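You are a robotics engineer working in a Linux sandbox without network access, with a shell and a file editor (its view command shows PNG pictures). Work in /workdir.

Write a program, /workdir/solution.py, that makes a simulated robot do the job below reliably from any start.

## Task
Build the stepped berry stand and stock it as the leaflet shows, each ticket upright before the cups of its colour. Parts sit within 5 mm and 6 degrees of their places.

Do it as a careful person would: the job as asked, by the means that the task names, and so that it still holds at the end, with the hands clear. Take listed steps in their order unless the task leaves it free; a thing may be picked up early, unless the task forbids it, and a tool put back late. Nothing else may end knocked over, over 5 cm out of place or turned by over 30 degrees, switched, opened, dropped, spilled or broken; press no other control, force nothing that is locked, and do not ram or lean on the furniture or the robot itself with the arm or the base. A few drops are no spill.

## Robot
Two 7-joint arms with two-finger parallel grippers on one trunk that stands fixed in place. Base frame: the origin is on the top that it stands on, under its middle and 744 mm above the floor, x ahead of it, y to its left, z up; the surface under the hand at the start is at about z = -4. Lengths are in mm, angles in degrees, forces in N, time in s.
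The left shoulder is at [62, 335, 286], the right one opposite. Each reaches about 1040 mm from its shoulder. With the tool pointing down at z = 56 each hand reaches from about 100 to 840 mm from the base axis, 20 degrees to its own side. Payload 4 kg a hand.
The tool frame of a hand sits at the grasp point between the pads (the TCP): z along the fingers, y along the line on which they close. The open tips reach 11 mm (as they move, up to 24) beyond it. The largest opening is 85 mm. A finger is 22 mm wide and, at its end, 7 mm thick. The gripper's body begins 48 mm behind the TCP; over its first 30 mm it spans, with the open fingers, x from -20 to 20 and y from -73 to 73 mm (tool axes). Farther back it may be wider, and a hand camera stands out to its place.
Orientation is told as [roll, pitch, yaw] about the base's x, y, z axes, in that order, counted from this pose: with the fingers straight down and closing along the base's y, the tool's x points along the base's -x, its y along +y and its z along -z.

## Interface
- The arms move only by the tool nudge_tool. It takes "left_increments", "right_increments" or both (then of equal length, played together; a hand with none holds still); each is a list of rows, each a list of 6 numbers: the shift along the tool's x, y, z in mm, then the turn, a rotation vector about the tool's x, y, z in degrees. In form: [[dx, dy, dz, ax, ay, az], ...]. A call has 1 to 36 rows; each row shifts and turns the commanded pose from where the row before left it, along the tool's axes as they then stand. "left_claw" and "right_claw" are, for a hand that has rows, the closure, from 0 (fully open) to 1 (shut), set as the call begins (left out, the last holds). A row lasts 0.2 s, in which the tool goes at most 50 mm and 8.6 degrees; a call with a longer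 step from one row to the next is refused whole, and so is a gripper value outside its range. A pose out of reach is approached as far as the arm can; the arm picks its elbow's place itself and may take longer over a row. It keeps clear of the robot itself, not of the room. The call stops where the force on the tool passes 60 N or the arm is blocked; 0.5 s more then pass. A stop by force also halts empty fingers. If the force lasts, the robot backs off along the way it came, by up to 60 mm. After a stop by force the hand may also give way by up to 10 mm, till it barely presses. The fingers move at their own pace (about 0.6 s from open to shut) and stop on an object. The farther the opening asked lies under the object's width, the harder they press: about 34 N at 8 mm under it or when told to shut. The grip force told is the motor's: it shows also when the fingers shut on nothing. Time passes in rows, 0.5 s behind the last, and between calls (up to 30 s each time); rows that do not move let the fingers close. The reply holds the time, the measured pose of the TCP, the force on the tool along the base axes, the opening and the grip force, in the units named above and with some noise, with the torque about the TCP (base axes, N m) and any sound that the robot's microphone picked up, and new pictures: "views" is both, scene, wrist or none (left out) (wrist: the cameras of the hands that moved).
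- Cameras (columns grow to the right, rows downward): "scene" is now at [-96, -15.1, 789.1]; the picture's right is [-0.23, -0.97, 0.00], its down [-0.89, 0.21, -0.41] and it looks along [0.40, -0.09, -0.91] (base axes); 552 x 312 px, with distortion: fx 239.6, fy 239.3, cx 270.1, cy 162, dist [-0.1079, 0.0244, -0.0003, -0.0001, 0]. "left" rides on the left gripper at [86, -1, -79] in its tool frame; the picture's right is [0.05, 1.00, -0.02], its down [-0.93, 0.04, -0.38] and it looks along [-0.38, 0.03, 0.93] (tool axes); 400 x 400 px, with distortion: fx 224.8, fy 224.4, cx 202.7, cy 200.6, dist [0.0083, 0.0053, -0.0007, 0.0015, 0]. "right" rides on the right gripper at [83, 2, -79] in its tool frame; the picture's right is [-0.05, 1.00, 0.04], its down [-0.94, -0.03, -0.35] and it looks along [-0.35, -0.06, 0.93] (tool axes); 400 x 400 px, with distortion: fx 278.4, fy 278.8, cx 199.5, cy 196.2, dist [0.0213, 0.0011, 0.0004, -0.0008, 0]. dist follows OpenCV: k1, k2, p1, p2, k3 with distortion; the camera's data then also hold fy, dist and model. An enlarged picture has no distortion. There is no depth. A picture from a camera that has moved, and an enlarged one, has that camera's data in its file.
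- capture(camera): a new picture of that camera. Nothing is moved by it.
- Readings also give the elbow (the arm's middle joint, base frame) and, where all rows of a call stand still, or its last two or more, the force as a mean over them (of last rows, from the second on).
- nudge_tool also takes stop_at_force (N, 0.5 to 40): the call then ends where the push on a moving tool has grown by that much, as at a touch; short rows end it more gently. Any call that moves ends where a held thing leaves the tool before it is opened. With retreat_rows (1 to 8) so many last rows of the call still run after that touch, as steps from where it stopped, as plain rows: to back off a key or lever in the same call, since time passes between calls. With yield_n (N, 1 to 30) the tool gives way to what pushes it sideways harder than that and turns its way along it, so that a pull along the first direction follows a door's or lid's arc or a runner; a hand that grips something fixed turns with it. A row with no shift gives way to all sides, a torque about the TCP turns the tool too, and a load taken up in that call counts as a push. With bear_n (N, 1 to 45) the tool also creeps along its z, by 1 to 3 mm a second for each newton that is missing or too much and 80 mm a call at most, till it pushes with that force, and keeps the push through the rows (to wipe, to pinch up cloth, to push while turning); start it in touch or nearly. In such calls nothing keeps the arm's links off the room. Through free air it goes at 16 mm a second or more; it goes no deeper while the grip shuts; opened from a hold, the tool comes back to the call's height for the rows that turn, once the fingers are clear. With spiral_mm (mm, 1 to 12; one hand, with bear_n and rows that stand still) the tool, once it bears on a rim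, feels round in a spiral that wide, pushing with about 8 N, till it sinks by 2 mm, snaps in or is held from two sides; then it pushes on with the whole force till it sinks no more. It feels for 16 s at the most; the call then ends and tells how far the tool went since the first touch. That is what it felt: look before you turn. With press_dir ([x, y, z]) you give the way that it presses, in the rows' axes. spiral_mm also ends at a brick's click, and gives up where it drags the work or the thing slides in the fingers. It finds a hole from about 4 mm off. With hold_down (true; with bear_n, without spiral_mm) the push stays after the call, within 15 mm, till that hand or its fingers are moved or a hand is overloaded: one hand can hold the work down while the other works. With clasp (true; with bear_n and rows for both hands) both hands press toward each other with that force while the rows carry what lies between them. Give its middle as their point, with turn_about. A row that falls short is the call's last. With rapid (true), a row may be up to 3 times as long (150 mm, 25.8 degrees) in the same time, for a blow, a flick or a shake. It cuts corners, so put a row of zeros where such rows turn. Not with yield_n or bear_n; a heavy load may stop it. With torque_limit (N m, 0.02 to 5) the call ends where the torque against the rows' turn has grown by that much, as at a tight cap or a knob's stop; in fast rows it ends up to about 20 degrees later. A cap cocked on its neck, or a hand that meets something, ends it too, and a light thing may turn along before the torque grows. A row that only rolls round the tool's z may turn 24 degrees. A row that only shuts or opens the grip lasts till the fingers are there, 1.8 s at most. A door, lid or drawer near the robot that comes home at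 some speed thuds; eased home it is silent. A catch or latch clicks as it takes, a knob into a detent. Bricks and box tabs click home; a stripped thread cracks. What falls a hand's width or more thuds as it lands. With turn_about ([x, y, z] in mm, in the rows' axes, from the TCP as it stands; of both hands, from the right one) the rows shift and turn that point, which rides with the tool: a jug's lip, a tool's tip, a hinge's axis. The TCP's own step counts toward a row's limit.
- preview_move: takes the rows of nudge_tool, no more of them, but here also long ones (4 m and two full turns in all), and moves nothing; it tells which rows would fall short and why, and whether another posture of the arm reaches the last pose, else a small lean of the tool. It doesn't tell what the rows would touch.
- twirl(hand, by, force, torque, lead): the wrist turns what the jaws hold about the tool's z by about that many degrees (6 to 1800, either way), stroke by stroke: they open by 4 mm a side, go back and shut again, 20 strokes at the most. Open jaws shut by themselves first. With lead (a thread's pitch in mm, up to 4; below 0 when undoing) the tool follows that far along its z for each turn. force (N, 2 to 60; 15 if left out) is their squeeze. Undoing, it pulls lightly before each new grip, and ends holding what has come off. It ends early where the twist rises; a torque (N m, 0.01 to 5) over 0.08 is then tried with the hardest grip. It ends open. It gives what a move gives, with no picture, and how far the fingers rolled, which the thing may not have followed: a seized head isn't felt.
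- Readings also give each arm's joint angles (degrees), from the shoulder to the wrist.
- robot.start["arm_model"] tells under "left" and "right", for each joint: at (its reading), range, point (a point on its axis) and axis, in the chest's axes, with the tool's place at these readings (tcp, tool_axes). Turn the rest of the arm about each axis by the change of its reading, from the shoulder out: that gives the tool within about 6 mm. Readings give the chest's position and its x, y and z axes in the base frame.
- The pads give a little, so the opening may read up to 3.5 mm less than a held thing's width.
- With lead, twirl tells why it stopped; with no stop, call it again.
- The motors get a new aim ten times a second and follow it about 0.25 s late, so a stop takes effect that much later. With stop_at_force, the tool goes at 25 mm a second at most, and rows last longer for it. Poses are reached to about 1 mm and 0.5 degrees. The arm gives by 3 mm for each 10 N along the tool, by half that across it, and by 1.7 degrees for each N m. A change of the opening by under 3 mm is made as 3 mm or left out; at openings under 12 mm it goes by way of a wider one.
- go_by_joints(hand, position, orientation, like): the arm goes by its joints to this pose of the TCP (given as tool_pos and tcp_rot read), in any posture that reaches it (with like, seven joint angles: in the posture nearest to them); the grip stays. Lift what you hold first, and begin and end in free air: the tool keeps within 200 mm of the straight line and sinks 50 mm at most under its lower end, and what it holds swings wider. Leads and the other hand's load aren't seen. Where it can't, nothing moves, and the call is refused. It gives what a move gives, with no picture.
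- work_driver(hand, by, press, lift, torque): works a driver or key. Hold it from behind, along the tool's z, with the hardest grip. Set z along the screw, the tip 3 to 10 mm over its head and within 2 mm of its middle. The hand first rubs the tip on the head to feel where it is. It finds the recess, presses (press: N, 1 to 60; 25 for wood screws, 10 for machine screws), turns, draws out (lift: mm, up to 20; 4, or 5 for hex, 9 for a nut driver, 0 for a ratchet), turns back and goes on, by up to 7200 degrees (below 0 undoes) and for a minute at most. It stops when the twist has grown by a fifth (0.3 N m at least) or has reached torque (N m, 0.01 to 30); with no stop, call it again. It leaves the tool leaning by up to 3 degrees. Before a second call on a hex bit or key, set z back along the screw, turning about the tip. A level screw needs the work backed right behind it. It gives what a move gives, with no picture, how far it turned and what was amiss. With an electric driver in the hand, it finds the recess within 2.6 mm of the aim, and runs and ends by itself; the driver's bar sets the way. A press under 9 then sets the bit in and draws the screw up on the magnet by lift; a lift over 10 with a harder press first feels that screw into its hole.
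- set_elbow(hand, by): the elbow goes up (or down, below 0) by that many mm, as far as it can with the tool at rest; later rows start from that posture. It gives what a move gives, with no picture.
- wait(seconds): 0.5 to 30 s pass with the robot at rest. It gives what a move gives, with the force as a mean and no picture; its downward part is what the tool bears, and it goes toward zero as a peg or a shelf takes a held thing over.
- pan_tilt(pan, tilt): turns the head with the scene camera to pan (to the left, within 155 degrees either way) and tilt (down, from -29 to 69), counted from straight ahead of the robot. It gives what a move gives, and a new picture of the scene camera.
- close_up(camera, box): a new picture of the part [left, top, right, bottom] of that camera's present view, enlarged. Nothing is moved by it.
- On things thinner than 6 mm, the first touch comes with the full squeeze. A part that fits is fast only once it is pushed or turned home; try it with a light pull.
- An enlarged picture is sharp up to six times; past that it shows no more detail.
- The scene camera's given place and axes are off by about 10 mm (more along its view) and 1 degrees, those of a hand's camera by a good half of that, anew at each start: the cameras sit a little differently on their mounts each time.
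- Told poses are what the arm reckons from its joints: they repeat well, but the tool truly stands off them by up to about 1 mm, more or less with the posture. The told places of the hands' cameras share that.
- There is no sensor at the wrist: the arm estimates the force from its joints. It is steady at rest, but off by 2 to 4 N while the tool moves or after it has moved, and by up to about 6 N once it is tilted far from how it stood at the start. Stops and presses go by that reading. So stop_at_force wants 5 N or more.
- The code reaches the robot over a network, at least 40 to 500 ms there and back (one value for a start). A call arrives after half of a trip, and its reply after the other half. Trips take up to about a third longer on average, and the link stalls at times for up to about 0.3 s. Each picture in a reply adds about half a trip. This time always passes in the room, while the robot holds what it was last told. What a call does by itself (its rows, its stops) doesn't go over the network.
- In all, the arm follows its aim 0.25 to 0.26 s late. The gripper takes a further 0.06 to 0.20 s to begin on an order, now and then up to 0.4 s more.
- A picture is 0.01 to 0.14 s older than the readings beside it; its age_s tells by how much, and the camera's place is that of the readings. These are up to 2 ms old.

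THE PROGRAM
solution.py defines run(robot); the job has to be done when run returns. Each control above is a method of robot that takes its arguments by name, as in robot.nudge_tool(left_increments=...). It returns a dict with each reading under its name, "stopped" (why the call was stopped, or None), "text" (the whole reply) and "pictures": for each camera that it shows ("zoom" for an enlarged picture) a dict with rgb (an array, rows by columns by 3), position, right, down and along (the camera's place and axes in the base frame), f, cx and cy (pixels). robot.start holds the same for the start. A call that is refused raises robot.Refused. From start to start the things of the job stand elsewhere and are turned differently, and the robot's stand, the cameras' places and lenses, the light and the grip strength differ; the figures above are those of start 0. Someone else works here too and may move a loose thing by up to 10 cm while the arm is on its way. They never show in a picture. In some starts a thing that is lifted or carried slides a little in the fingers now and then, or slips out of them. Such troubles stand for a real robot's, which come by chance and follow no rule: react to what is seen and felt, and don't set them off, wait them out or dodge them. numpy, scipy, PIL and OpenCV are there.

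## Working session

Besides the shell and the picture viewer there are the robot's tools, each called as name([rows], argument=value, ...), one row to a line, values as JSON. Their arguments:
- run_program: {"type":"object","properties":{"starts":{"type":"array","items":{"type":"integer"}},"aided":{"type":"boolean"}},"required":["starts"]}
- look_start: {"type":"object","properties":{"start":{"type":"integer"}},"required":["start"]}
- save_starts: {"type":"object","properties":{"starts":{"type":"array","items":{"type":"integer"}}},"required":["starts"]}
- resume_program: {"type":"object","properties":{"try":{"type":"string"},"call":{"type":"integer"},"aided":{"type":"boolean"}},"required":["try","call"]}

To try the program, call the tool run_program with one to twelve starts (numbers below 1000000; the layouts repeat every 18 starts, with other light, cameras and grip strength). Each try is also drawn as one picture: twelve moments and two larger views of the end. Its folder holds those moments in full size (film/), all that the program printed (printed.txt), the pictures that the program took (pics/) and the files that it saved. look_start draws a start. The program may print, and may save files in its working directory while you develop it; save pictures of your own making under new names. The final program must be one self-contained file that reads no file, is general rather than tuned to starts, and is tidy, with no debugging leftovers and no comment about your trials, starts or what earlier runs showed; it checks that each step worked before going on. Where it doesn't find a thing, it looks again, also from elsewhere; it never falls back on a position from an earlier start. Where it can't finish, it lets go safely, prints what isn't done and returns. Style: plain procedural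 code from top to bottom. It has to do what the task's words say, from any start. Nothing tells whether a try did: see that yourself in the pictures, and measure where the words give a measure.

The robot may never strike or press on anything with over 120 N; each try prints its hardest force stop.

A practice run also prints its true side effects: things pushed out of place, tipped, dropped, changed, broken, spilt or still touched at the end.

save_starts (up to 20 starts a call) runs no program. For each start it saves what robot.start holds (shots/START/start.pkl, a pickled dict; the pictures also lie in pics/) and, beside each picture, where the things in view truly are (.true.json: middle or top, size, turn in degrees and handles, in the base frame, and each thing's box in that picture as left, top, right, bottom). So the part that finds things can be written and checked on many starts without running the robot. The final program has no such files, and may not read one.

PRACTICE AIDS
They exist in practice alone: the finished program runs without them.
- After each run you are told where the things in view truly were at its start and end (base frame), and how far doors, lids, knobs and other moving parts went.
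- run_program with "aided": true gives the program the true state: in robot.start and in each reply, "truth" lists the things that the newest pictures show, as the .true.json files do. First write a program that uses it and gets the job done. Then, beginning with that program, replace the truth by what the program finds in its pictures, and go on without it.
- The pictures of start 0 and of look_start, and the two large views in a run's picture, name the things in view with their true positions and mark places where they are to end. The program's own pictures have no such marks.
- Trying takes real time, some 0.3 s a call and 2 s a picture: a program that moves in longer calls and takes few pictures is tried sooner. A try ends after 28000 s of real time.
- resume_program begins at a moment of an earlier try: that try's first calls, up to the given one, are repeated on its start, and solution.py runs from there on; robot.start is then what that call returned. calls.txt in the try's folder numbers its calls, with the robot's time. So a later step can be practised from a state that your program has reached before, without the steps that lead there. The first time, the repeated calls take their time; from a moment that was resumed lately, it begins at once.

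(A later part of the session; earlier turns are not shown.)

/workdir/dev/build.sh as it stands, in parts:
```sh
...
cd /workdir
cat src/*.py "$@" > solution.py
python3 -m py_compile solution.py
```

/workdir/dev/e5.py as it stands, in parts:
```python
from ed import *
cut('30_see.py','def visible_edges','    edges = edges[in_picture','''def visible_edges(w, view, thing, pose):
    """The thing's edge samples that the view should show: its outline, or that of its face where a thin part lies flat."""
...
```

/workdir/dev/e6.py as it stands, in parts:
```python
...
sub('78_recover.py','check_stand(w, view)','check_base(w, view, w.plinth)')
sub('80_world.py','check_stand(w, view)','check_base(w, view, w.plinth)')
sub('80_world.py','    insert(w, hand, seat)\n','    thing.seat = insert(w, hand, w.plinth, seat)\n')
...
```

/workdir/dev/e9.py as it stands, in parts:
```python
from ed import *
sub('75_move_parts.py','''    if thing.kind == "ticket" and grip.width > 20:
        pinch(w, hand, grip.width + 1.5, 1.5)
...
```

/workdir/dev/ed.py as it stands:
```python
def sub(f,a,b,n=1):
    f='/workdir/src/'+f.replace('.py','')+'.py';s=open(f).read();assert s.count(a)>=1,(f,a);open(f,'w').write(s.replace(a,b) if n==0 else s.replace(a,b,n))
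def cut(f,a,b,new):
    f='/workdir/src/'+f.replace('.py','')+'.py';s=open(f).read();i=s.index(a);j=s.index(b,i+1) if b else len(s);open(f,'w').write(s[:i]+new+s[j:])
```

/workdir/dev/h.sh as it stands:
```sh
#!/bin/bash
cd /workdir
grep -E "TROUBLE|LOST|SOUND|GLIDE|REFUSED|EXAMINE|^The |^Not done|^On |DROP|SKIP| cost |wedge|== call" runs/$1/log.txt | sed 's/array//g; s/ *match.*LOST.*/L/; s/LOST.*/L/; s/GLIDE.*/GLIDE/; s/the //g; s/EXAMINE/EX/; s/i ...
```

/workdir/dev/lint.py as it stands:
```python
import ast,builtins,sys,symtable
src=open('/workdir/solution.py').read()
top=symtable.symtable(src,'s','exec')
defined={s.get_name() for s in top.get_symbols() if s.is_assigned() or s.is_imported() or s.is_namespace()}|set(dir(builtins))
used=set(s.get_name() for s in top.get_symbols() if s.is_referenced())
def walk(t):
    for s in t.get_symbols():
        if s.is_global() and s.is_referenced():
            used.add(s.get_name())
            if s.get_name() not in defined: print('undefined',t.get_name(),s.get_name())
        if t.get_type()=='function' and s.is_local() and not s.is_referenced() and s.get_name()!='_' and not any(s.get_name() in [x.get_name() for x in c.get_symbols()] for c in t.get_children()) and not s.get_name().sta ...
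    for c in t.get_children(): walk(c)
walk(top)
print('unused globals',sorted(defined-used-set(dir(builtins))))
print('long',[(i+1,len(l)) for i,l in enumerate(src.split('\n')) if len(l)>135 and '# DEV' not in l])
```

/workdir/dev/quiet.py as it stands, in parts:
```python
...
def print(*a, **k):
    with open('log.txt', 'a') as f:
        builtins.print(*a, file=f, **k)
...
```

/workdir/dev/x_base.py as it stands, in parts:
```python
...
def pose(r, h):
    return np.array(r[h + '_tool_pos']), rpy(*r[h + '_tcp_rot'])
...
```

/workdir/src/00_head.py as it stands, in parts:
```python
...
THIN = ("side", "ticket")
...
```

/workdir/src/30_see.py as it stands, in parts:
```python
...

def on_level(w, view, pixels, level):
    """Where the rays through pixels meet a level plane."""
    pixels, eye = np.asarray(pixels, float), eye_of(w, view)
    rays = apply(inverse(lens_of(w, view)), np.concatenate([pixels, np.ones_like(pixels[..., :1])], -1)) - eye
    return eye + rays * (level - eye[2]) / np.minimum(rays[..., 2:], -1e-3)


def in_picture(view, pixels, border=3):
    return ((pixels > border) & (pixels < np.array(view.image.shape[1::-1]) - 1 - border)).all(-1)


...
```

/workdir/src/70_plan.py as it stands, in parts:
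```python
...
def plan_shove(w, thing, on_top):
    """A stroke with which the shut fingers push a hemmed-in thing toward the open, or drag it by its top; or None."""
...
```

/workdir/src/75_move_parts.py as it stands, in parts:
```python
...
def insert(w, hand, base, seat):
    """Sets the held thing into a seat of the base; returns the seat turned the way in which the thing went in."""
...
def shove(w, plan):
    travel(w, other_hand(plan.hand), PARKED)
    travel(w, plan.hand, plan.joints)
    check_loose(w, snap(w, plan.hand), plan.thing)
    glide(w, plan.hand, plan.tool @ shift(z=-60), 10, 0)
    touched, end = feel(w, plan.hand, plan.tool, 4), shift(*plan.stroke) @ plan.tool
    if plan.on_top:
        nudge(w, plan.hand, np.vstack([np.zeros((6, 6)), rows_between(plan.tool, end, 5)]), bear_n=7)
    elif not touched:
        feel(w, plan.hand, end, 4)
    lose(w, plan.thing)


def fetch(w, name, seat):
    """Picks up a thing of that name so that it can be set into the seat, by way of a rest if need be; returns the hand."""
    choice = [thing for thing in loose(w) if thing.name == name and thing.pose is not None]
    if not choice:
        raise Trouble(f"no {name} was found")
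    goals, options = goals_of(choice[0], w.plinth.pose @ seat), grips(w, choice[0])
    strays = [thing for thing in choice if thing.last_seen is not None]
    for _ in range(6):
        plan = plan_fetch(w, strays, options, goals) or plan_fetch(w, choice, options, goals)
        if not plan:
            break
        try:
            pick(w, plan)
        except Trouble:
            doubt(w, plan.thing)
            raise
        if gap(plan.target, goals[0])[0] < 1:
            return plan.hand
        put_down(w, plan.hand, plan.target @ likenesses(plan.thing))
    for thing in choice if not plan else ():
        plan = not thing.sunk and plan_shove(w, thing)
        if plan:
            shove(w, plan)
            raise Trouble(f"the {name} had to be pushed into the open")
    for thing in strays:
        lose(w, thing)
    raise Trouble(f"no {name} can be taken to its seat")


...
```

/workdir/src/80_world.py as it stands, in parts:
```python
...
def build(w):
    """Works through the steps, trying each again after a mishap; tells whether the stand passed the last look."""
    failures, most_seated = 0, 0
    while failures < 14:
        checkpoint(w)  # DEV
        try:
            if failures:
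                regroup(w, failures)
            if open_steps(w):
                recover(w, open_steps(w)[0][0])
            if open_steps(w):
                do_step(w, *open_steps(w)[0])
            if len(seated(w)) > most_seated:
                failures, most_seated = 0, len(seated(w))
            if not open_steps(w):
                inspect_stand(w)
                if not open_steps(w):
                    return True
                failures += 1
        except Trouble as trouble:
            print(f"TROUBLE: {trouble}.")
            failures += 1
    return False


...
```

```bash
cd /workdir; cat > /tmp/e.py <<'E'
import sys; sys.path.insert(0,'dev')
from ed import *
sub('75_move_parts.py','''        plan = not thing.sunk and plan_shove(w, thing)
''','''        level = thing.kind in THIN and abs(thing.pose[2, 1]) > 0.99
        plan = level and plan_shove(w, thing, True) or not thing.sunk and plan_shove(w, thing, False)
''')
sub('75_move_parts.py','bear_n=7','bear_n=9')
sub('75_move_parts.py','had to be pushed into the open','had to be slid into the open')
cut('30_see.py','def on_level','def in_picture','')
sub('80_world.py','print(f"TROUBLE: {trouble}.")','print(f"Trying again: {trouble}.")')
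E
python3 /tmp/e.py; sed -i 's/TROUBLE/Trying again/g' dev/h.sh dev/g.sh; cat src/50_find.py src/60_survey.py
```

```text
# ---------------------------------------------------------------- finding things

def grid(low, high, step, level):
    return np.stack(np.meshgrid(np.arange(low[0], high[0], step), np.arange(low[1], high[1], step), level), -1).reshape(-1, 3)


def open_to(w, view, points):
    """Which points are in the picture and not behind the robot."""
    return in_picture(view, project(lens_of(w, view), points)) & ~hidden(points, eye_of(w, view), view.robot, 0)


def table_colour(w, view):
    """The commonest nearly neutral colour at the table's level."""
    points = grid([0, -500], [700, 500], 8, w.table)
    colours = sample(cv2.blur(view.image, (5, 5)), project(lens_of(w, view), points[open_to(w, view, points)]))
    logs = np.log(np.vstack([colours, np.full(3, np.median(view.image))]) + 4)
    cast = np.zeros(2)
    for share in (60, 50, 40):
        away = length(np.diff(logs) - cast)
        common = np.median(logs[away <= np.percentile(away, share)], 0)
        cast = np.diff(common)
    return np.exp(common) - 4


def balanced(w, view):
    """Sets the camera's white balance from this view."""
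    table = table_colour(w, view)
    w.balance[view.camera] = w.balance[view.camera] * table.mean() / table
    view.image = (view.image * table.mean() / table).astype(np.float32)
    return view


def pixels_per_mm(w, view):
    return view.focal / max(1.2 * eye_of(w, view)[2], 150)


def paint_map(w, view, paint):
    """1 where the view shows the paint, with lettering and small gaps filled in, and 0 elsewhere."""
    if paint not in view.maps:
        soft = cv2.GaussianBlur(view.image, (0, 0), 1.0)
        red, green, blue = cv2.split(np.log(soft + 4))
        hue, saturation = bearing(red - green, green - blue), np.hypot(red - green, green - blue)
        if paint == "white":
            mask = (saturation < 0.16) & (soft.mean(-1) > 1.15 * table_colour(w, view).mean())
        else:
            middle, leeway, least = PAINTS[paint]
            mask = (np.abs(wrap(hue - middle)) < leeway) & (saturation > least)
        size = 2 * round(4 * pixels_per_mm(w, view)) + 1
        view.maps[paint] = cv2.morphologyEx(cv2.medianBlur(mask.astype(np.uint8), 3), cv2.MORPH_CLOSE,
                                            cv2.getStructuringElement(cv2.MORPH_ELLIPSE, (size, size))).astype(np.float32)
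    return view.maps[paint]


def outline_scores(matrix, eye, image, edges, places, reach):
    """For each place, how well the image steps up across the edges when they are shifted there."""
    which, edge_of = np.nonzero(((eye - places) @ edges[:, 6:9].T > (edges[:, :3] * edges[:, 6:9]).sum(1))
                                & ((eye - places) @ edges[:, 9:12].T <= (edges[:, :3] * edges[:, 9:12]).sum(1)))
    pixels, inward = edge_pixels(matrix, np.c_[places[which] + edges[edge_of, :3], edges[edge_of, 3:6]])
    inside, outside = sample(image, pixels + reach * inward), sample(image, pixels - reach * inward)
    rise = ((inside - outside) * edges[edge_of, 12:]).sum(1) / ((inside + outside).mean(1) / 2 + 15)
    return np.bincount(which, np.tanh(np.maximum(rise, 0) / 0.15), len(places)) / (np.bincount(which, None, len(places)) + 1)


def search(w, view, thing, places, turns, step, count, least):
    """The poses, made of a place and a turn, in which the thing's outline matches the view best.

    At least that share of its spots has to show its paint; with none asked for, the thing is near its known pose.
    """
    matrix, eye = lens_of(w, view), eye_of(w, view)
    reach = 0.5 * step * pixels_per_mm(w, view) + 0.5
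    soft, paint = (cv2.GaussianBlur(image, (0, 0), 0.6 * reach) for image in (view.image, paint_map(w, view, thing.paint)))
    edges = w.random.permutation(thing.edges[thing.edges[:, 2] >= thing.sunk])[:2000 if thing.kind == "cup" else 300]
    if least:
        middle = middle_of(w, thing, turns[0])[2] * Z
        places = places[sample(cv2.dilate(paint, np.ones((15, 15))), project(matrix, places + middle)) > 0.5]
        places = places[open_to(w, view, places + middle)]
    else:
        edges = visible_edges(w, view, thing, thing.pose)
    found = []
    for turned in turns:
        spots, near = apply(sized(turned, w.scale), thing.spots), places
        for some, needed in ((spots[::len(spots) // 3], 0.6 * least), (spots, least)):
            score = sample(paint, project(matrix, near[:, None] + some)).mean(1) * bool(least)
            near, score = near[score >= needed], score[score >= needed]
        for i in range(0, len(near), 1000):
            score[i:i + 1000] += outline_scores(matrix, eye, soft, moved_edges(edges, turned, w.scale), near[i:i + 1000], reach)
        found += [(score[i], shift(*near[i]) @ turned) for i in np.argsort(-score)[:40 * count - 39]]
    best = []
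    for _, pose in sorted(found, key=lambda pair: -pair[0]):
        if all(length(pose[:3, 3] - other[:3, 3]) > 2.5 * step for other in best):
            best.append(pose)
            if len(best) == count:
                break
    return best


def refine(w, views, thing, pose, spread, reaches, axes=np.eye(4)):
    """The thing's pose fitted to the views, and the share of its outline that they show.

    The spread holds the leeway along and about the given axes.
    """
    support = 0.0
    for stage in (reaches[:-1], reaches[-2:]):
        sights = [(view, edges) for view in views if len(edges := visible_edges(w, view, thing, pose)) > 11]
        if not sights:
            return pose, 0.0
        middle = shift(*middle_of(w, thing, pose)) @ axes
        before = np.array([lens_of(w, view) @ middle for view, _ in sights])
        after = sized(inverse(middle) @ pose, w.scale)
        values, _, shares = fit(sights, lambda v: before @ twist(v) @ after, spread, stage)
        pose = middle @ twist(values) @ inverse(middle) @ pose
        support = np.average(shares, weights=[len(edges) for _, edges in sights])
    return pose, support


def painted(w, views, thing, pose):
    """Share of the thing's spots that show its paint; those behind other parts or on the robot's mast cannot."""
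    shown, blocks = [0.7], np.vstack([part_blocks(w, [thing]), swollen(mast_blocks()[1:-1], 14)])
    for view in views:
        spots = apply(sized(pose, w.scale), thing.spots)
        spots = spots[open_to(w, view, spots)]
        paint = sample(paint_map(w, view, thing.paint), project(lens_of(w, view), spots))
        shown += list(paint * ~hidden(spots, eye_of(w, view), blocks, -3))
    return np.mean(shown)


def settle(w, views, thing, start, spread, axes=np.eye(4)):
    reach = int(np.clip(max(spread[:2]) * views[0].focal / length(eye_of(w, views[0]) - start[:3, 3]), 4, 12))
    return refine(w, views, thing, start, spread, [reach, reach] + [reach, 7, 5] * (spread is ANYHOW) + [3, 2, 2], axes)


def best_match(w, views, thing, starts, spread):
    """The best of the fits from several starting poses, and the trust that its outline and paint deserve."""
    fits = [settle(w, views, thing, start, spread) for start in starts]
    fits = [(pose, support * min(1.0, painted(w, views, thing, pose) / 0.65) - 0.08 * (tilt_of(pose) > 110)) for pose, support in fits]
    return max(fits, key=lambda pair: pair[1], default=(None, 0.0))


def locate(w, view, thing, spread, axes=np.eye(4)):
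    """Pose and support of a thing that stands within a few spreads of where it is expected."""
    middle = shift(*middle_of(w, thing, thing.pose)) @ axes
    axis = np.argmax(spread[3:])
    angles = np.linspace(-3, 3, 6 * int(np.ceil(spread[3 + axis] / 4)) + 1) * spread[3 + axis]
    turns = middle @ turn(np.eye(3)[axis], angles) @ inverse(middle) @ thing.pose
    steps = [np.arange(-round(1.5 * reach), round(1.5 * reach) + 1) * 2.5 * (reach > 1) for reach in spread[:3]]
    places = np.unique(np.stack(np.meshgrid(*steps), -1).reshape(-1, 3), axis=0) @ axes[:3, :3].T
    expected = refine(w, [view], thing, thing.pose, spread, [4, 3, 2, 2], axes)
    starts = [thing.pose] + search(w, view, thing, places, turns, 2.5, 3, 0.0)
    best = max((settle(w, [view], thing, start, spread, axes) for start in starts), key=lambda pair: pair[1])
    return best if best[1] > expected[1] + 0.06 else expected


def find_and_size(w, view, thing, low, high, turns):
    """Pose and scale of a large thing whose size is known only roughly."""
    places = grid(low, high, 10, w.table + np.arange(-90, 91, 36))
    pose, trust = best_match(w, [view], thing, search(w, view, thing, places, turns, 13, 4, 0.7), [13, 13, 30, 0.2, 0.2, 5])
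    if trust < 0.6:
        raise Trouble(f"the {thing.name} was not found")
    eye = eye_of(w, view)
    factor = (eye[2] - w.table) / (eye[2] - pose[2, 3])
    return shift(*(factor - 1) * (pose[:3, 3] - eye)) @ pose, factor * w.scale


def table_edge(w, view, frame, outward, across, sense):
    """How far along the frame's x the table ends: where the brightness steps up (sense 1) or down (-1) along a line."""
    points = apply(frame, np.stack(np.meshgrid(outward, across, 0), -1).reshape(-1, 3))
    level = np.log(sample(view.image, project(lens_of(w, view), points)).mean(1) + 8)
    clear = open_to(w, view, points) & ~hidden(points + 9 * Z, eye_of(w, view), surroundings(w), 6) & (level > 2.2)
    level, clear = level.reshape(len(across), -1), clear.reshape(len(across), -1)
    clear = clear[:, 6:] & clear[:, :-6]
    steps = np.tanh(sense * (level[:, 6:] - level[:, :-6]) / 0.25) * clear
    return outward[3 + np.argmax(steps.sum(0) / (clear.sum(0) + 0.3 * len(across)))]


def find_room(w, view):
    """Finds the leaflet, the walls behind it and on the right, and the next table on the left."""
    plain = varied(w, scale=1.0, room={})
    leaflet = new_thing("leaflet")
    pose, size = find_and_size(plain, view, leaflet, [380, -450], [800, 450], turn(Z, np.arange(-118, -61, 2)) @ turn(X, LEAFLET.slope))
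    frame = shift(*pose[:3, 3]) @ turn(Z, yaw_of(pose) + 90)
    plain.room["leaflet"] = moved(leaflet.blocks, pose, size)
    back = table_edge(plain, view, frame, np.arange(110, 400, 3), np.arange(-500, 600, 10), 1)
    right = table_edge(plain, view, frame @ turn(Z, -90), np.arange(240, 900, 3), np.arange(-500, back, 8), 1)
    left = table_edge(plain, view, frame @ turn(Z, 90), np.arange(240, 1100, 3), np.arange(-back, 500, 8), -1)
    w.room.update(leaflet=swollen(plain.room["leaflet"], 6), walls=moved(
        [block([back - 15, -1500, 0], [back + 300, 1500, 1500]), block([-1500, -right - 300, 0], [back, 15 - right, 1500]),
         block([-900, left + 50, 0], [back, left + 900, 230])], frame))
    w.leaflet = sized(pose, size)
    w.top = SimpleNamespace(frame=frame, low=[-700, 10 - right], high=[back, left])


def free_places(w, view, step, around):
    """Points of the table that the view shows; around is a point and a radius, or None."""
    places = apply(w.top.frame, grid(w.top.low, w.top.high, step, 0)) * [1, 1, 0] + w.table * Z
    if around:
        places = places[length(places[:, :2] - around[0][:2]) < around[1]]
    places = places[in_picture(view, project(lens_of(w, view), places))]
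    return places[~hidden(places, eye_of(w, view), w.room["leaflet"], -6)]


def search_steps(thing):
    """How finely a thing is sought, in place and in angle."""
    return {"plinth": (10, 4), "side": (7, 6), "tread": (7, 4), "ticket": (4, 9), "cup": (3, 15)}[thing.kind]


def find_upright(w, view, thing, around=None):
    """Looks for a loose thing that stands as it was laid out."""
    step, angle = search_steps(thing)
    places = free_places(w, view, step, around) + RACK.floor * Z * bool(thing.sunk)
    places = places[clearance(places[:, None] + 8 * Z, 0.0, part_blocks(w, [thing])) > 14]
    turns = turn(Z, np.arange(0, 360 / len(likenesses(thing)), angle))
    starts = search(w, view, thing, places, turns, step, 4, 0.6 if thing.colour else 0.7)
    pose, trust = best_match(w, [view], thing, starts, [step, step, 0.5, 0.1, 0.1, 5])
    print(" ", thing.name, round(trust, 2), end="")  # DEV
    if trust > FOUND[thing.kind]:
        thing.pose = pose
        if thing.sunk:
            rack = block([-112, -22, -4], [112, 22, 16]) if thing.kind == "side" else swollen(new_thing("slot").blocks, 1)
            thing.rack, w.room[id(thing)] = pose, moved(rack, pose, w.scale)
    return trust > FOUND[thing.kind]


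def unexplained(w, view, paint):
    """The view with the paint of the known parts faded."""
    mask = paint_map(w, view, paint).copy()
    for thing in w.things[1:]:
        if thing.pose is not None and thing.paint == paint:
            pixels = project(lens_of(w, view) @ sized(thing.pose, w.scale), thing.edges[:, :3])
            if np.abs(pixels).max() < 9999:
                cv2.fillConvexPoly(mask, cv2.convexHull(pixels.astype(np.int32)), 0.4)
    return varied(view, maps={paint: mask})


def fallen_poses(w, view, thing, around, tilts, levels):
    """For each tilt and each height above the table, the poses in which the thing matches the view best."""
    step, angle = search_steps(thing)
    places, yaws = free_places(w, view, step, around), turn(Z, np.arange(0, 360, angle))
    return [pose for tilt in tilts for level in levels
            for pose in search(w, view, thing, places + level * Z, yaws @ resting(w, thing, turn(X, tilt)), step, 2, 0.55)]


def rocked(w, thing, pose):
    """The pose, and the same tipped a little to each side about the thing's middle."""
    middle = shift(*thing.spots.mean(0) * w.scale)
    return [pose] + [pose @ middle @ turn(axis, 16) @ inverse(middle) for axis in circle(0, 0, 0, 1, 6)]


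def match_fallen(w, views, thing, around):
    """Pose and trust of a thing that may lie anyhow; the bare table is the likeliest place."""
    views = [unexplained(w, view, thing.paint) for view in views]
    starts = fallen_poses(w, views[0], thing, around, LYING[thing.kind], [0])
    level = best_match(w, views, thing, starts, ON_TABLE)
    if level[1] > 0.9:
        return level
    starts += fallen_poses(w, views[0], thing, around, LYING[thing.kind], [22, 50, 80, 110])
    starts += fallen_poses(w, views[0], thing, around, LEANING[thing.kind], [0, 30, 70])
    free = best_match(w, views, thing, starts, ANYHOW)
    if free[1] > 0:
        free = best_match(w, views, thing, rocked(w, thing, free[0]), ANYHOW)
    if free[1] <= level[1] + 0.06:
        return level
    if level[0] is not None and max(misfit(thing, free[0], level[0])) < 6:
        return level[0], free[1]
    return free


def lettering_up(w, view, ticket, pose):
    """The ticket's pose with its top where the name is, which is printed wider than the price."""
    poses = pose, pose @ shift(z=TICKET.height * w.scale) @ turn(Y, 180)
    points = np.array([[sign * x, 0, z] for sign in (-1, 1) for x in range(15, 24) for z in range(28, 33)])
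    return max(poses, key=lambda way: sample(view.image, project(lens_of(w, view) @ sized(way, w.scale), points)).min(1).mean())


def find_missing(w, view):
    given_up = set()
    for thing in w.things:
        if thing.pose is None and thing.name not in given_up and not find_upright(w, view, thing):
            given_up.add(thing.name)
    return sorted(given_up)


# ---------------------------------------------------------------- getting to know the table

def look_at(w, hand, point, distance, spin=None, lean=0.0):
    """A view of the point from a hand's camera, with the tool turned about as wished."""
    spins, leans = (values.ravel() for values in np.meshgrid(np.arange(-180, 180, 15), np.arange(-40, 41, 10)))
    tools = turn(Z, spins) @ turn(Y, leans) @ DOWN
    tools[:, :3, 3] = point - tools[:, :3, :3] @ apply(w.mount[hand], distance * Z)
    visit(w, hand, tools, ((leans - lean) / 15) ** 2 + (0 if spin is None else (wrap(spins - spin) / 30) ** 2))
    return snap(w, hand)


def close_views(w, point, distance, stances):
    """Views of the point from the nearer hand, for each spin (from the arm's direction) and lean that it can take up."""
    hand, views = HANDS[bool(point[1] < 0)], []
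    facing = bearing(*(point - w.arms[hand].shoulder)[:2]) + 180
    for spin, lean in stances:
        try:
            travel(w, other_hand(hand), PARKED)
            views.append(look_at(w, hand, point, distance, None if spin is None else facing + spin, lean))
        except Trouble as trouble:
            print(f"One view is left out: {trouble}.")
            back_off(w, hand)
    return views


def plinth_views(w, hand):
    """Views of the plinth from several sides and at several slants."""
    middle = w.plinth.pose[:3, 3]
    facing = bearing(*(middle - w.arms[hand].shoulder)[:2]) + 180
    views = []
    for spin, lean, distance, aside in ((-90, -15, 390, 0), (-45, 20, 330, 0), (0, 0, 460, 110), (0, 0, 290, 0), (0, 0, 400, -110),
                                        (45, 20, 400, 0), (90, -15, 340, 0)):
        try:
            views.append(look_at(w, hand, middle + apply(turn(Z, facing), aside * Y), distance, facing + spin, lean))
        except Trouble as trouble:
            print(f"One view of the plinth is left out: {trouble}.")
            back_off(w, hand)
    if len(views) < 3:
        raise Trouble(f"the {hand} camera could not be calibrated")
    table = np.median([table_colour(w, view) for view in views], 0)
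    w.balance[hand] = w.balance[hand] * table.mean() / table
    return views


def calibrate(w, views):
    """Fits the cameras' mountings together with the plinth's place, height and size."""
    spread = np.r_[np.tile([6, 6, 6, 0.6, 0.6, 0.6, 0.3], 2), 10, 10, 15, 1, 1, 1, 0.3, 15, 15, 8, 1.5, 0.04]
    pose, scale, total = w.plinth.pose, w.scale, np.zeros(len(spread))

    def placed(v):
        return pose @ twist([*v[21:24], 0, 0, v[24]])

    def matrices(v):
        return [lens(view, v[7 * CAMERAS.index(view.camera):]) @ sized(placed(v), scale * (1 + v[25])) for view in views]

    for reaches in ([30, 24, 18, 12, 8, 5], [5, 3, 2, 2, 2]):
        sights = [(view, visible_edges(w, view, w.plinth, w.plinth.pose)) for view in views]
        total, doubt, shares = fit(sights, matrices, spread, reaches, total)
        w.correction = dict(zip(CAMERAS, total[:21].reshape(3, 7)))
        w.plinth.pose, w.scale = placed(total), scale * (1 + total[25])
    w.table = w.plinth.pose[2, 3]
    print("calibrated", w.correction, doubt, shares, w.plinth.pose[:3, 3], yaw_of(w.plinth.pose), w.scale * 288)  # DEV
    if shares.min() < 0.5 or shares.mean() < 0.75:
        raise Trouble("the views of the plinth do not agree")


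def patrol(w, view, near):
    """Points from which to look the table over: first those near the given one and hidden in the scene view."""
    points = apply(w.top.frame, grid(np.add(w.top.low, [100, 120]), w.top.high, 240, 0))
    points = points[~hidden(points, eye_of(w, view), w.room["leaflet"], 0)]
    shown = [open_to(w, view, point + circle(0, 0, 0, 80)).mean() for point in points]
    return points[np.argsort(shown + length(points - near) / 400)]


def find_parts(w, view):
    """Finds the parts in a scene view, and with the hands' cameras where that fails."""
    missing = find_missing(w, view)
    kin = [thing.pose[:3, 3] for thing in w.things if thing.pose is not None and thing.kind in " ".join(missing)]
    for point in patrol(w, view, np.mean(kin or [np.zeros(3)], 0)):
        for close in close_views(w, point, 460, [(None, 0)] if missing else []):
            missing = find_missing(w, close)
            print("looked", point, missing)  # DEV


def read_leaflet(w):
    """The colours of the three columns, left to right, from the leaflet's last panel."""
    panel = grid([LEAFLET.width * 0.16, 0], [LEAFLET.width * 0.5, LEAFLET.height * 0.32], 1, 0)
    points = apply(w.leaflet, panel)
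    for attempt in range(3):
        view, = close_views(w, points.mean(0), 300 + 60 * attempt, [(None, 0)][:attempt]) or [snap_at(w, "scene", points)]
        shown = ~hidden(points, eye_of(w, view), part_blocks(w, ()), 4)
        pixels, across = project(lens_of(w, view), points), (panel[:, 0] - panel[0, 0]).round().astype(int)
        counts = {colour: ndimage.uniform_filter1d(np.bincount(across, sample(paint_map(w, view, colour), pixels) * shown), 11)
                  for colour in COLOURS}
        order = sorted(counts, key=lambda colour: counts[colour].argmax())
        pitches = np.diff([counts[colour].argmax() for colour in order])
        print("leaflet", order, pitches, [c.max() for c in counts.values()])  # DEV
        if min(count.max() for count in counts.values()) > 12 and pitches.min() > 0.6 * pitches.max():
            return order
    raise Trouble("the leaflet could not be read")


def measure_strength(w, hand):
    """Shuts the empty fingers a few times; the highest force counts."""
    for opening in (20, 20, 85):
        w.strength = max(w.strength, nudge(w, hand, np.zeros((8, 6)), 0)[hand + "_grip_force"])
        print("strength", w.reading[hand + "_grip_force"])  # DEV
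        set_fingers(w, hand, opening)


def begin_afresh(w):
    """Nothing is known but that the robot stands on the table; the hands keep high above it."""
    w.correction, w.table, w.scale = dict.fromkeys(CAMERAS, np.zeros(7)), -4.0, 1.0
    w.room = {"unseen": block([-400, -1500, 0], [1500, 1500, 130])}
    w.plinth = new_thing("plinth")
    w.things = [w.plinth] + [new_thing(kind) for kind in 3 * ["tread"] + 2 * ["side"]]
    w.things += [new_thing(kind, colour=colour) for kind in 3 * ["cup"] + ["ticket"] for colour in COLOURS]


def survey(w):
    """Measures the room and the cameras, finds the parts and reads the leaflet; tells whether that worked."""
    for pan, tilt in ((0, 58), (-14, 54), (14, 54), (0, 48), (0, 64)):
        begin_afresh(w)
        try:
            clear_hands(w)
            turn_head(w, pan, tilt)
            views = [balanced(w, panorama(w))]
            w.plinth.pose, w.scale = find_and_size(w, views[0], w.plinth, [100, -480], [620, 480], turn(Z, np.arange(0, 360, 4)))
            find_room(w, views[0])
            for hand in HANDS:
                measure_strength(w, hand)
                views += plinth_views(w, hand)
                travel(w, hand, PARKED)
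            calibrate(w, views)
            w.plinth.anchor = w.plinth.pose
            find_room(w, views[0])
            find_parts(w, views[0])
            w.columns = read_leaflet(w)
            del w.room["unseen"]
            return True
        except Trouble as trouble:
            print(f"Looking again: {trouble}.")
    return False
```

```bash
cd /workdir; cat > dev/final.sh <<'E'
#!/bin/bash
cd /workdir
python3 - <<'P'
import glob,re
parts=[]
for f in sorted(glob.glob('src/*.py')):
    s=''.join(l for l in open(f) if '# DEV' not in l)
    parts.append(s.strip('\n'))
s='\n\n\n'.join(parts)+'\n'
s=re.sub(r'\n{4,}','\n\n\n',s)
open('solution.py','w').write(s)
P
python3 -m py_compile solution.py
E
chmod +x dev/final.sh; dev/final.sh; wc solution.py; awk 'length>120' solution.py | wc -l; awk 'length>130' solution.py | wc -l; python3 dev/lint.py; which black autopep8 yapf pyflakes flake8 ruff; grep -n "print(" solution.py
```

```text
  2211  14150 108822 solution.py
73
15
unused ring_edges tint
unused ring_edges spacing
unused part_blocks skip
unused limb_room places
unused route first
unused route last
unused panorama size
unused refine edges
unused best_match w
unused best_match views
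unused best_match thing
unused best_match spread
unused fallen_poses levels
unused fallen_poses places
unused fallen_poses yaws
unused rocked middle
unused lettering_up ticket
unused calibrate doubt
unused matrices v
unused read_leaflet shown
unused read_leaflet pixels
unused read_leaflet across
unused grips leans
unused grips flat
unused grips underside
unused free_slots thing
unused free_slots taken
unused track_cup points
unused track_cup pattern
unused track_cup image
unused open_steps p
unused globals ['run']
long [(364, 136), (1055, 136)]
1177:            print(f"One view is left out: {trouble}.")
1192:            print(f"One view of the plinth is left out: {trouble}.")
1294:            print(f"Looking again: {trouble}.")
1646:def imprint(w, view, cup):
1810:    grasp.imprint = imprint(w, view, cup)
2029:        print(f"On raising the {hand} hand: {trouble}.")
2114:                print(f"The {thing.name} has left its seat.")
2186:            print(f"Trying again: {trouble}.")
2199:                print(f"On freeing the {hand} hand: {trouble}.")
2206:        print("Not done: nothing has been built, because the table could not be surveyed.")
2208:        print("The stand is built and stocked.")
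2211:        print("Not done:", ", ".join(name for name, _ in open_steps(w)) or "the last look at the stand")which: no black in (/usr/local/sbin:/usr/local/bin:/usr/sbin:/usr/bin:/sbin:/bin)
which: no autopep8 in (/usr/local/sbin:/usr/local/bin:/usr/sbin:/usr/bin:/sbin:/bin)
which: no yapf in (/usr/local/sbin:/usr/local/bin:/usr/sbin:/usr/bin:/sbin:/bin)
which: no pyflakes in (/usr/local/sbin:/usr/local/bin:/usr/sbin:/usr/bin:/sbin:/bin)
which: no flake8 in (/usr/local/sbin:/usr/local/bin:/usr/sbin:/usr/bin:/sbin:/bin)
which: no ruff in (/usr/local/sbin:/usr/local/bin:/usr/sbin:/usr/bin:/sbin:/bin)
```

```bash
cd /workdir; sed -i 's/total, doubt, shares = fit/total, _, shares = fit/; s/w.correction, doubt, shares/w.correction, shares/' src/60_survey.py; grep -v "# DEV" -n src/*.py | awk -F: '{l=$0; sub(/^[^:]*:[^:]*:/,"",l); if (length(l)>120) print substr($1,5,2) ":" $2 ":" l}'
```

```text
00:28:                         groove_width=12.85, rail_y=-108.5, rail_length=218.6, rail_width=17.8, rail_top=33.8, pitch=73.55,
00:31:TREAD = SimpleNamespace(length=274, width=53.6, height=12.9, hole_x=123.1, hole_radius=4.4, pitch=73.4, pocket_radius=19.75,
00:34:CUP = SimpleNamespace(foot_radius=17.4, neck_radius=22.6, neck=43.5, rim_radius=23.7, rim=45.8, mouth_radius=21.7, height=65.3)
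00:50:# Share of its outline that a picture has to show for a part to count as seen where it is expected, and as found elsewhere.
20:76:        edges.append(ring_edges(oblong(i * p.groove_x, p.groove_y, p.height, p.groove_width, p.groove_length), -BRIGHT, 5))
20:82:    return np.vstack(edges), np.array(blocks), np.vstack([circle(0, 0, p.height, 100, 8), oblong(0, 0, p.height, 200, 200)])
20:91:        edges += [solid_edges(circle(x, 0, top, s.peg_radius, 16), circle(x, 0, top + s.peg_shoulder, s.peg_radius, 16), WOODEN, 4),
20:98:    spots = [[(i - 1) * s.run + x, 0, s.low + i * s.rise - z] for i in range(3) for x, z in ((-24, 7), (-12, 1), (12, 1), (24, 7))]
20:141:    return ring_edges(oblong(0, size[1] / 2, 0, *size), BRIGHT, 12), np.array(blocks), oblong(0, size[1] / 2, 0, *np.subtract(size, 50))
20:145:    """A thing has edges to fit, spots that show its paint, a core that hides its own edges and blocks to keep clear of."""
20:150:    blocks = np.array([rod(24 * Z, CUP.rim * Z, CUP.rim_radius), block([-18, -18, -1], [18, 18, 30], 9)]) if kind == "cup" else core
20:153:                           anchor=pose, misses=dict.fromkeys(HANDS, 0), snags=[], sunk=RACK.depth * (kind in ("side", "ticket")))
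25:10:        grid = np.stack(np.meshgrid(*[np.linspace(-h, h, int(np.ceil(2 * h / (1.3 * max(radius, size)))) + 1) for h in inner]),
25:67:    blocks = np.vstack([surroundings(w, skip), swollen(arm_blocks(w, other_hand(hand)), 20), swollen(mast_blocks(), 20)])
30:42:        behind[first:first + 2000] = (np.maximum(np.minimum(a, b).max(-1), 0) < np.minimum(np.maximum(a, b).min(-1), 0.9)).any(-1)
30:47:    """The thing's edge samples that the view should show: its outline, or that of its face where a thin part lies flat."""
30:50:    along, inner, outer = np.einsum("ni,nji->jn", unit(own_eye - thing.edges[:, :3]), thing.edges[:, 3:12].reshape(-1, 3, 3))
30:70:    colours = sample(view.image, pixels[:, None, None] + inward[:, None, None] * offsets[:, None, None] + sideways).mean(2)
40:96:    nodes.append((start + goal) / 2 + w.random.normal(size=(40, 7)) * [30, 20, 30, 20, 20, 25, 40] + [0, -10, 0, -10, 0, 10, 0])
40:100:    nodes = nodes[(np.arange(len(nodes)) < 2) | (joint_room(arm, nodes) > 3) & (posture_room(w, hand, nodes) > end_room.min() - 2)]
40:138:                             orientation=Rotation.from_matrix((tool @ DOWN)[:3, :3]).as_euler("xyz", degrees=True).tolist())
50:4:    return np.stack(np.meshgrid(np.arange(low[0], high[0], step), np.arange(low[1], high[1], step), level), -1).reshape(-1, 3)
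50:50:                                            cv2.getStructuringElement(cv2.MORPH_ELLIPSE, (size, size))).astype(np.float32)
50:61:    return np.bincount(which, np.tanh(np.maximum(rise, 0) / 0.15), len(places)) / (np.bincount(which, None, len(places)) + 1)
50:71:    soft, paint = (cv2.GaussianBlur(image, (0, 0), 0.6 * reach) for image in (view.image, paint_map(w, view, thing.paint)))
50:86:            score[i:i + 1000] += outline_scores(matrix, eye, soft, moved_edges(edges, turned, w.scale), near[i:i + 1000], reach)
50:135:    fits = [(pose, support * min(1.0, painted(w, views, thing, pose) / 0.65) - 0.08 * (tilt_of(pose) > 110)) for pose, support in fits]
50:156:    pose, trust = best_match(w, [view], thing, search(w, view, thing, places, turns, 13, 4, 0.7), [13, 13, 30, 0.2, 0.2, 5])
50:179:    pose, size = find_and_size(plain, view, leaflet, [380, -450], [800, 450], turn(Z, np.arange(-118, -61, 2)) @ turn(X, LEAFLET.slope))
50:186:        [block([back - 15, -1500, 0], [back + 300, 1500, 1500]), block([-1500, -right - 300, 0], [back, 15 - right, 1500]),
50:218:            rack = block([-112, -22, -4], [112, 22, 16]) if thing.kind == "side" else swollen(new_thing("slot").blocks, 1)
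50:239:            for pose in search(w, view, thing, places + level * Z, yaws @ resting(w, thing, turn(X, tilt)), step, 2, 0.55)]
50:271:    return max(poses, key=lambda way: sample(view.image, project(lens_of(w, view) @ sized(way, w.scale), points)).min(1).mean())
60:13:    """Views of the point from the nearer hand, for each spin (from the arm's direction) and lean that it can take up."""
60:31:    for spin, lean, distance, aside in ((-90, -15, 390, 0), (-45, 20, 330, 0), (0, 0, 460, 110), (0, 0, 290, 0), (0, 0, 400, -110),
60:54:        return [lens(view, v[7 * CAMERAS.index(view.camera):]) @ sized(placed(v), scale * (1 + v[25])) for view in views]
60:90:        view, = close_views(w, points.mean(0), 300 + 60 * attempt, [(None, 0)][:attempt]) or [snap_at(w, "scene", points)]
60:93:        counts = {colour: ndimage.uniform_filter1d(np.bincount(across, sample(paint_map(w, view, colour), pixels) * shown), 11)
60:128:            w.plinth.pose, w.scale = find_and_size(w, views[0], w.plinth, [100, -480], [620, 480], turn(Z, np.arange(0, 360, 4)))
70:9:    return SimpleNamespace(pose=pose, width=width, lean=lean, release=min(width + SLACK, 85), cost=cost + (lean / 16) ** 2)
70:23:        found = [new_grip(s * (CUP.rim - 1) * Z, 2 * s * CUP.rim_radius, depth, plain, side * lean, 8 - depth / 2 + 8 * (lean < 20))
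70:28:        found += [low_grip(s * np.array([x, face * SIDE.thickness / 2, top / 2]), s * top, 1.5, turn(X, 90 * face) @ spin, lean, cost)
70:34:        found += [low_grip(s * np.array([x, 0, TREAD.height]), s * TREAD.width, 1.5, turn(X, 180), lean, 10 + abs(x) / 10)
70:39:        # A ticket is held by its faces, near the end that is farther from the camera, so that the knuckles pass between the cups.
70:43:        found += [low_grip(np.array([0, underside, 27 * s]), s * TICKET.length, 0.7, flat @ turn(Z, -90) @ spin, lean, 30)
70:57:    """Cost, tool pose and first posture of the best of several ways to pick or place the thing, the other arm being parked."""
70:64:    for poses in (tools, tools @ shift(z=-15), tools @ shift(z=-35), tools @ shift(z=-60), back, shift(z=LIFT / 2) @ tools, up):
70:138:        yield np.reshape([side.rack @ shift(x) @ turn(X, lean) @ likenesses(thing) for side in w.things for x in (-60, 0, 60)
70:175:    """A transfer of one of the things to a goal or to a rest on its way; a fallen cup or ticket is best stood up first."""
70:193:    over, behind = ([0, -5, low + 3], [back / 2, 5, low + 3]), ([-back - 18, -side / 2, 1 - low], [-back, side / 2, low / 2 - 1.5])
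70:200:    body, fingers, blocks = beads(moved(thing.blocks, thing.pose, w.scale), 8), beads(hand_blocks(0), 6), on_table(w, thing)
70:205:        costs = distances / 18 + length(places.mean(1) - 340 * X) / 12 - np.minimum(room, 60) / 3 + w.random.uniform(0, 3)
70:217:                best = SimpleNamespace(thing=thing, hand=hand, cost=cost, tool=tool, joints=joints, stroke=stroke, on_top=on_top)
72:33:    """Notes a new place of the plinth, with all that sits on it, or of a slot; its anchor follows to within the leeway."""
72:50:    pose, support = refine(varied(w, things=loose(w)), [view], whole_stand(w) if base is w.plinth else base, base.anchor,
72:75:    pose, support = locate(w, view, thing, [3, 3, 0.3, 0.1, 0.1, 0.01 if thing.kind == "cup" and tilt_of(before) < 10 else 2])
72:117:        askew = best_match(w, views, thing, thing.pose @ turn(Z, np.arange(0, 360, 60)) @ shift(z=5) @ turn(X, 14), ANYHOW)
72:149:    for ranges in ((np.arange(-6, 7, 2), np.arange(-12, 21, 1.5), swing + np.arange(-18, 19, 3)), 3 * [np.arange(-1.5, 1.6, 0.5)]):
72:154:        match = np.concatenate([unit(sample(image, project(lens_of(w, view) @ some, points)).reshape(len(some), -1)) @ unit(pattern)
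72:162:    """Tells whether the edges across a thin part are where the pose puts them; seen edge-on, they alone betray a slide."""
72:183:    needed = 0.93 if thing.kind == "ticket" and support > 0.3 else 0.4  # a ticket's face looks much the same when it is swung
72:202:            found, match = max((track_cup(w, view, tool, grasp, swing) for swing in (0, -33, 33)), key=lambda pair: pair[1])
72:222:    visit(w, hand, np.array([shift(*place) @ turn(Z, bearing(*(w.head[:2, 3] - place[:2])) - 90) @ turn(X, 35) @ turn(Z, spin) @ DOWN
72:223:                             for place in grid([240, 0], [421, 241], 60, [240, 300]) * [1, side, 1] for spin in (0, 180)]))
75:41:    """Narrows the fingers first and then pushes them down over a cup's lid, step by step, until they are there or catch.
75:43:    Fingers that are held up short of the opening asked bite hard, so they are set anew until their play is on the narrow side.
75:53:    tool, up, unloaded, margin = tool_of(w, hand), cup.pose[:3, :3] @ up, np.array(w.reading[hand + "_wrist_force"]), 6.0
75:81:    """Grips a cup as lightly as will hold it and tells whether it is held; the stiffer it feels, the less the next is squeezed."""
75:88:        change = np.clip((7.2 - force - 1.2 * w.squeeze) / 3.5, *(-0.8, 0.4) if held else (0.4, 0.7) if passed else (-0.8, -0.4))
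75:101:    """Closes the fingers bit by bit until they press lightly; they take no short steps, so each starts from wider apart."""
75:239:    """Picks up a thing of that name so that it can be set into the seat, by way of a rest if need be; returns the hand."""
75:273:        if len(rests) and best_approach(w, hand, thing, rests @ inverse(w.hold[hand]), grasp.release, False)[0] < np.inf:
78:32:    """Views in which to seek a lost thing, each with the part of the table to search: near the point, then everywhere."""
```

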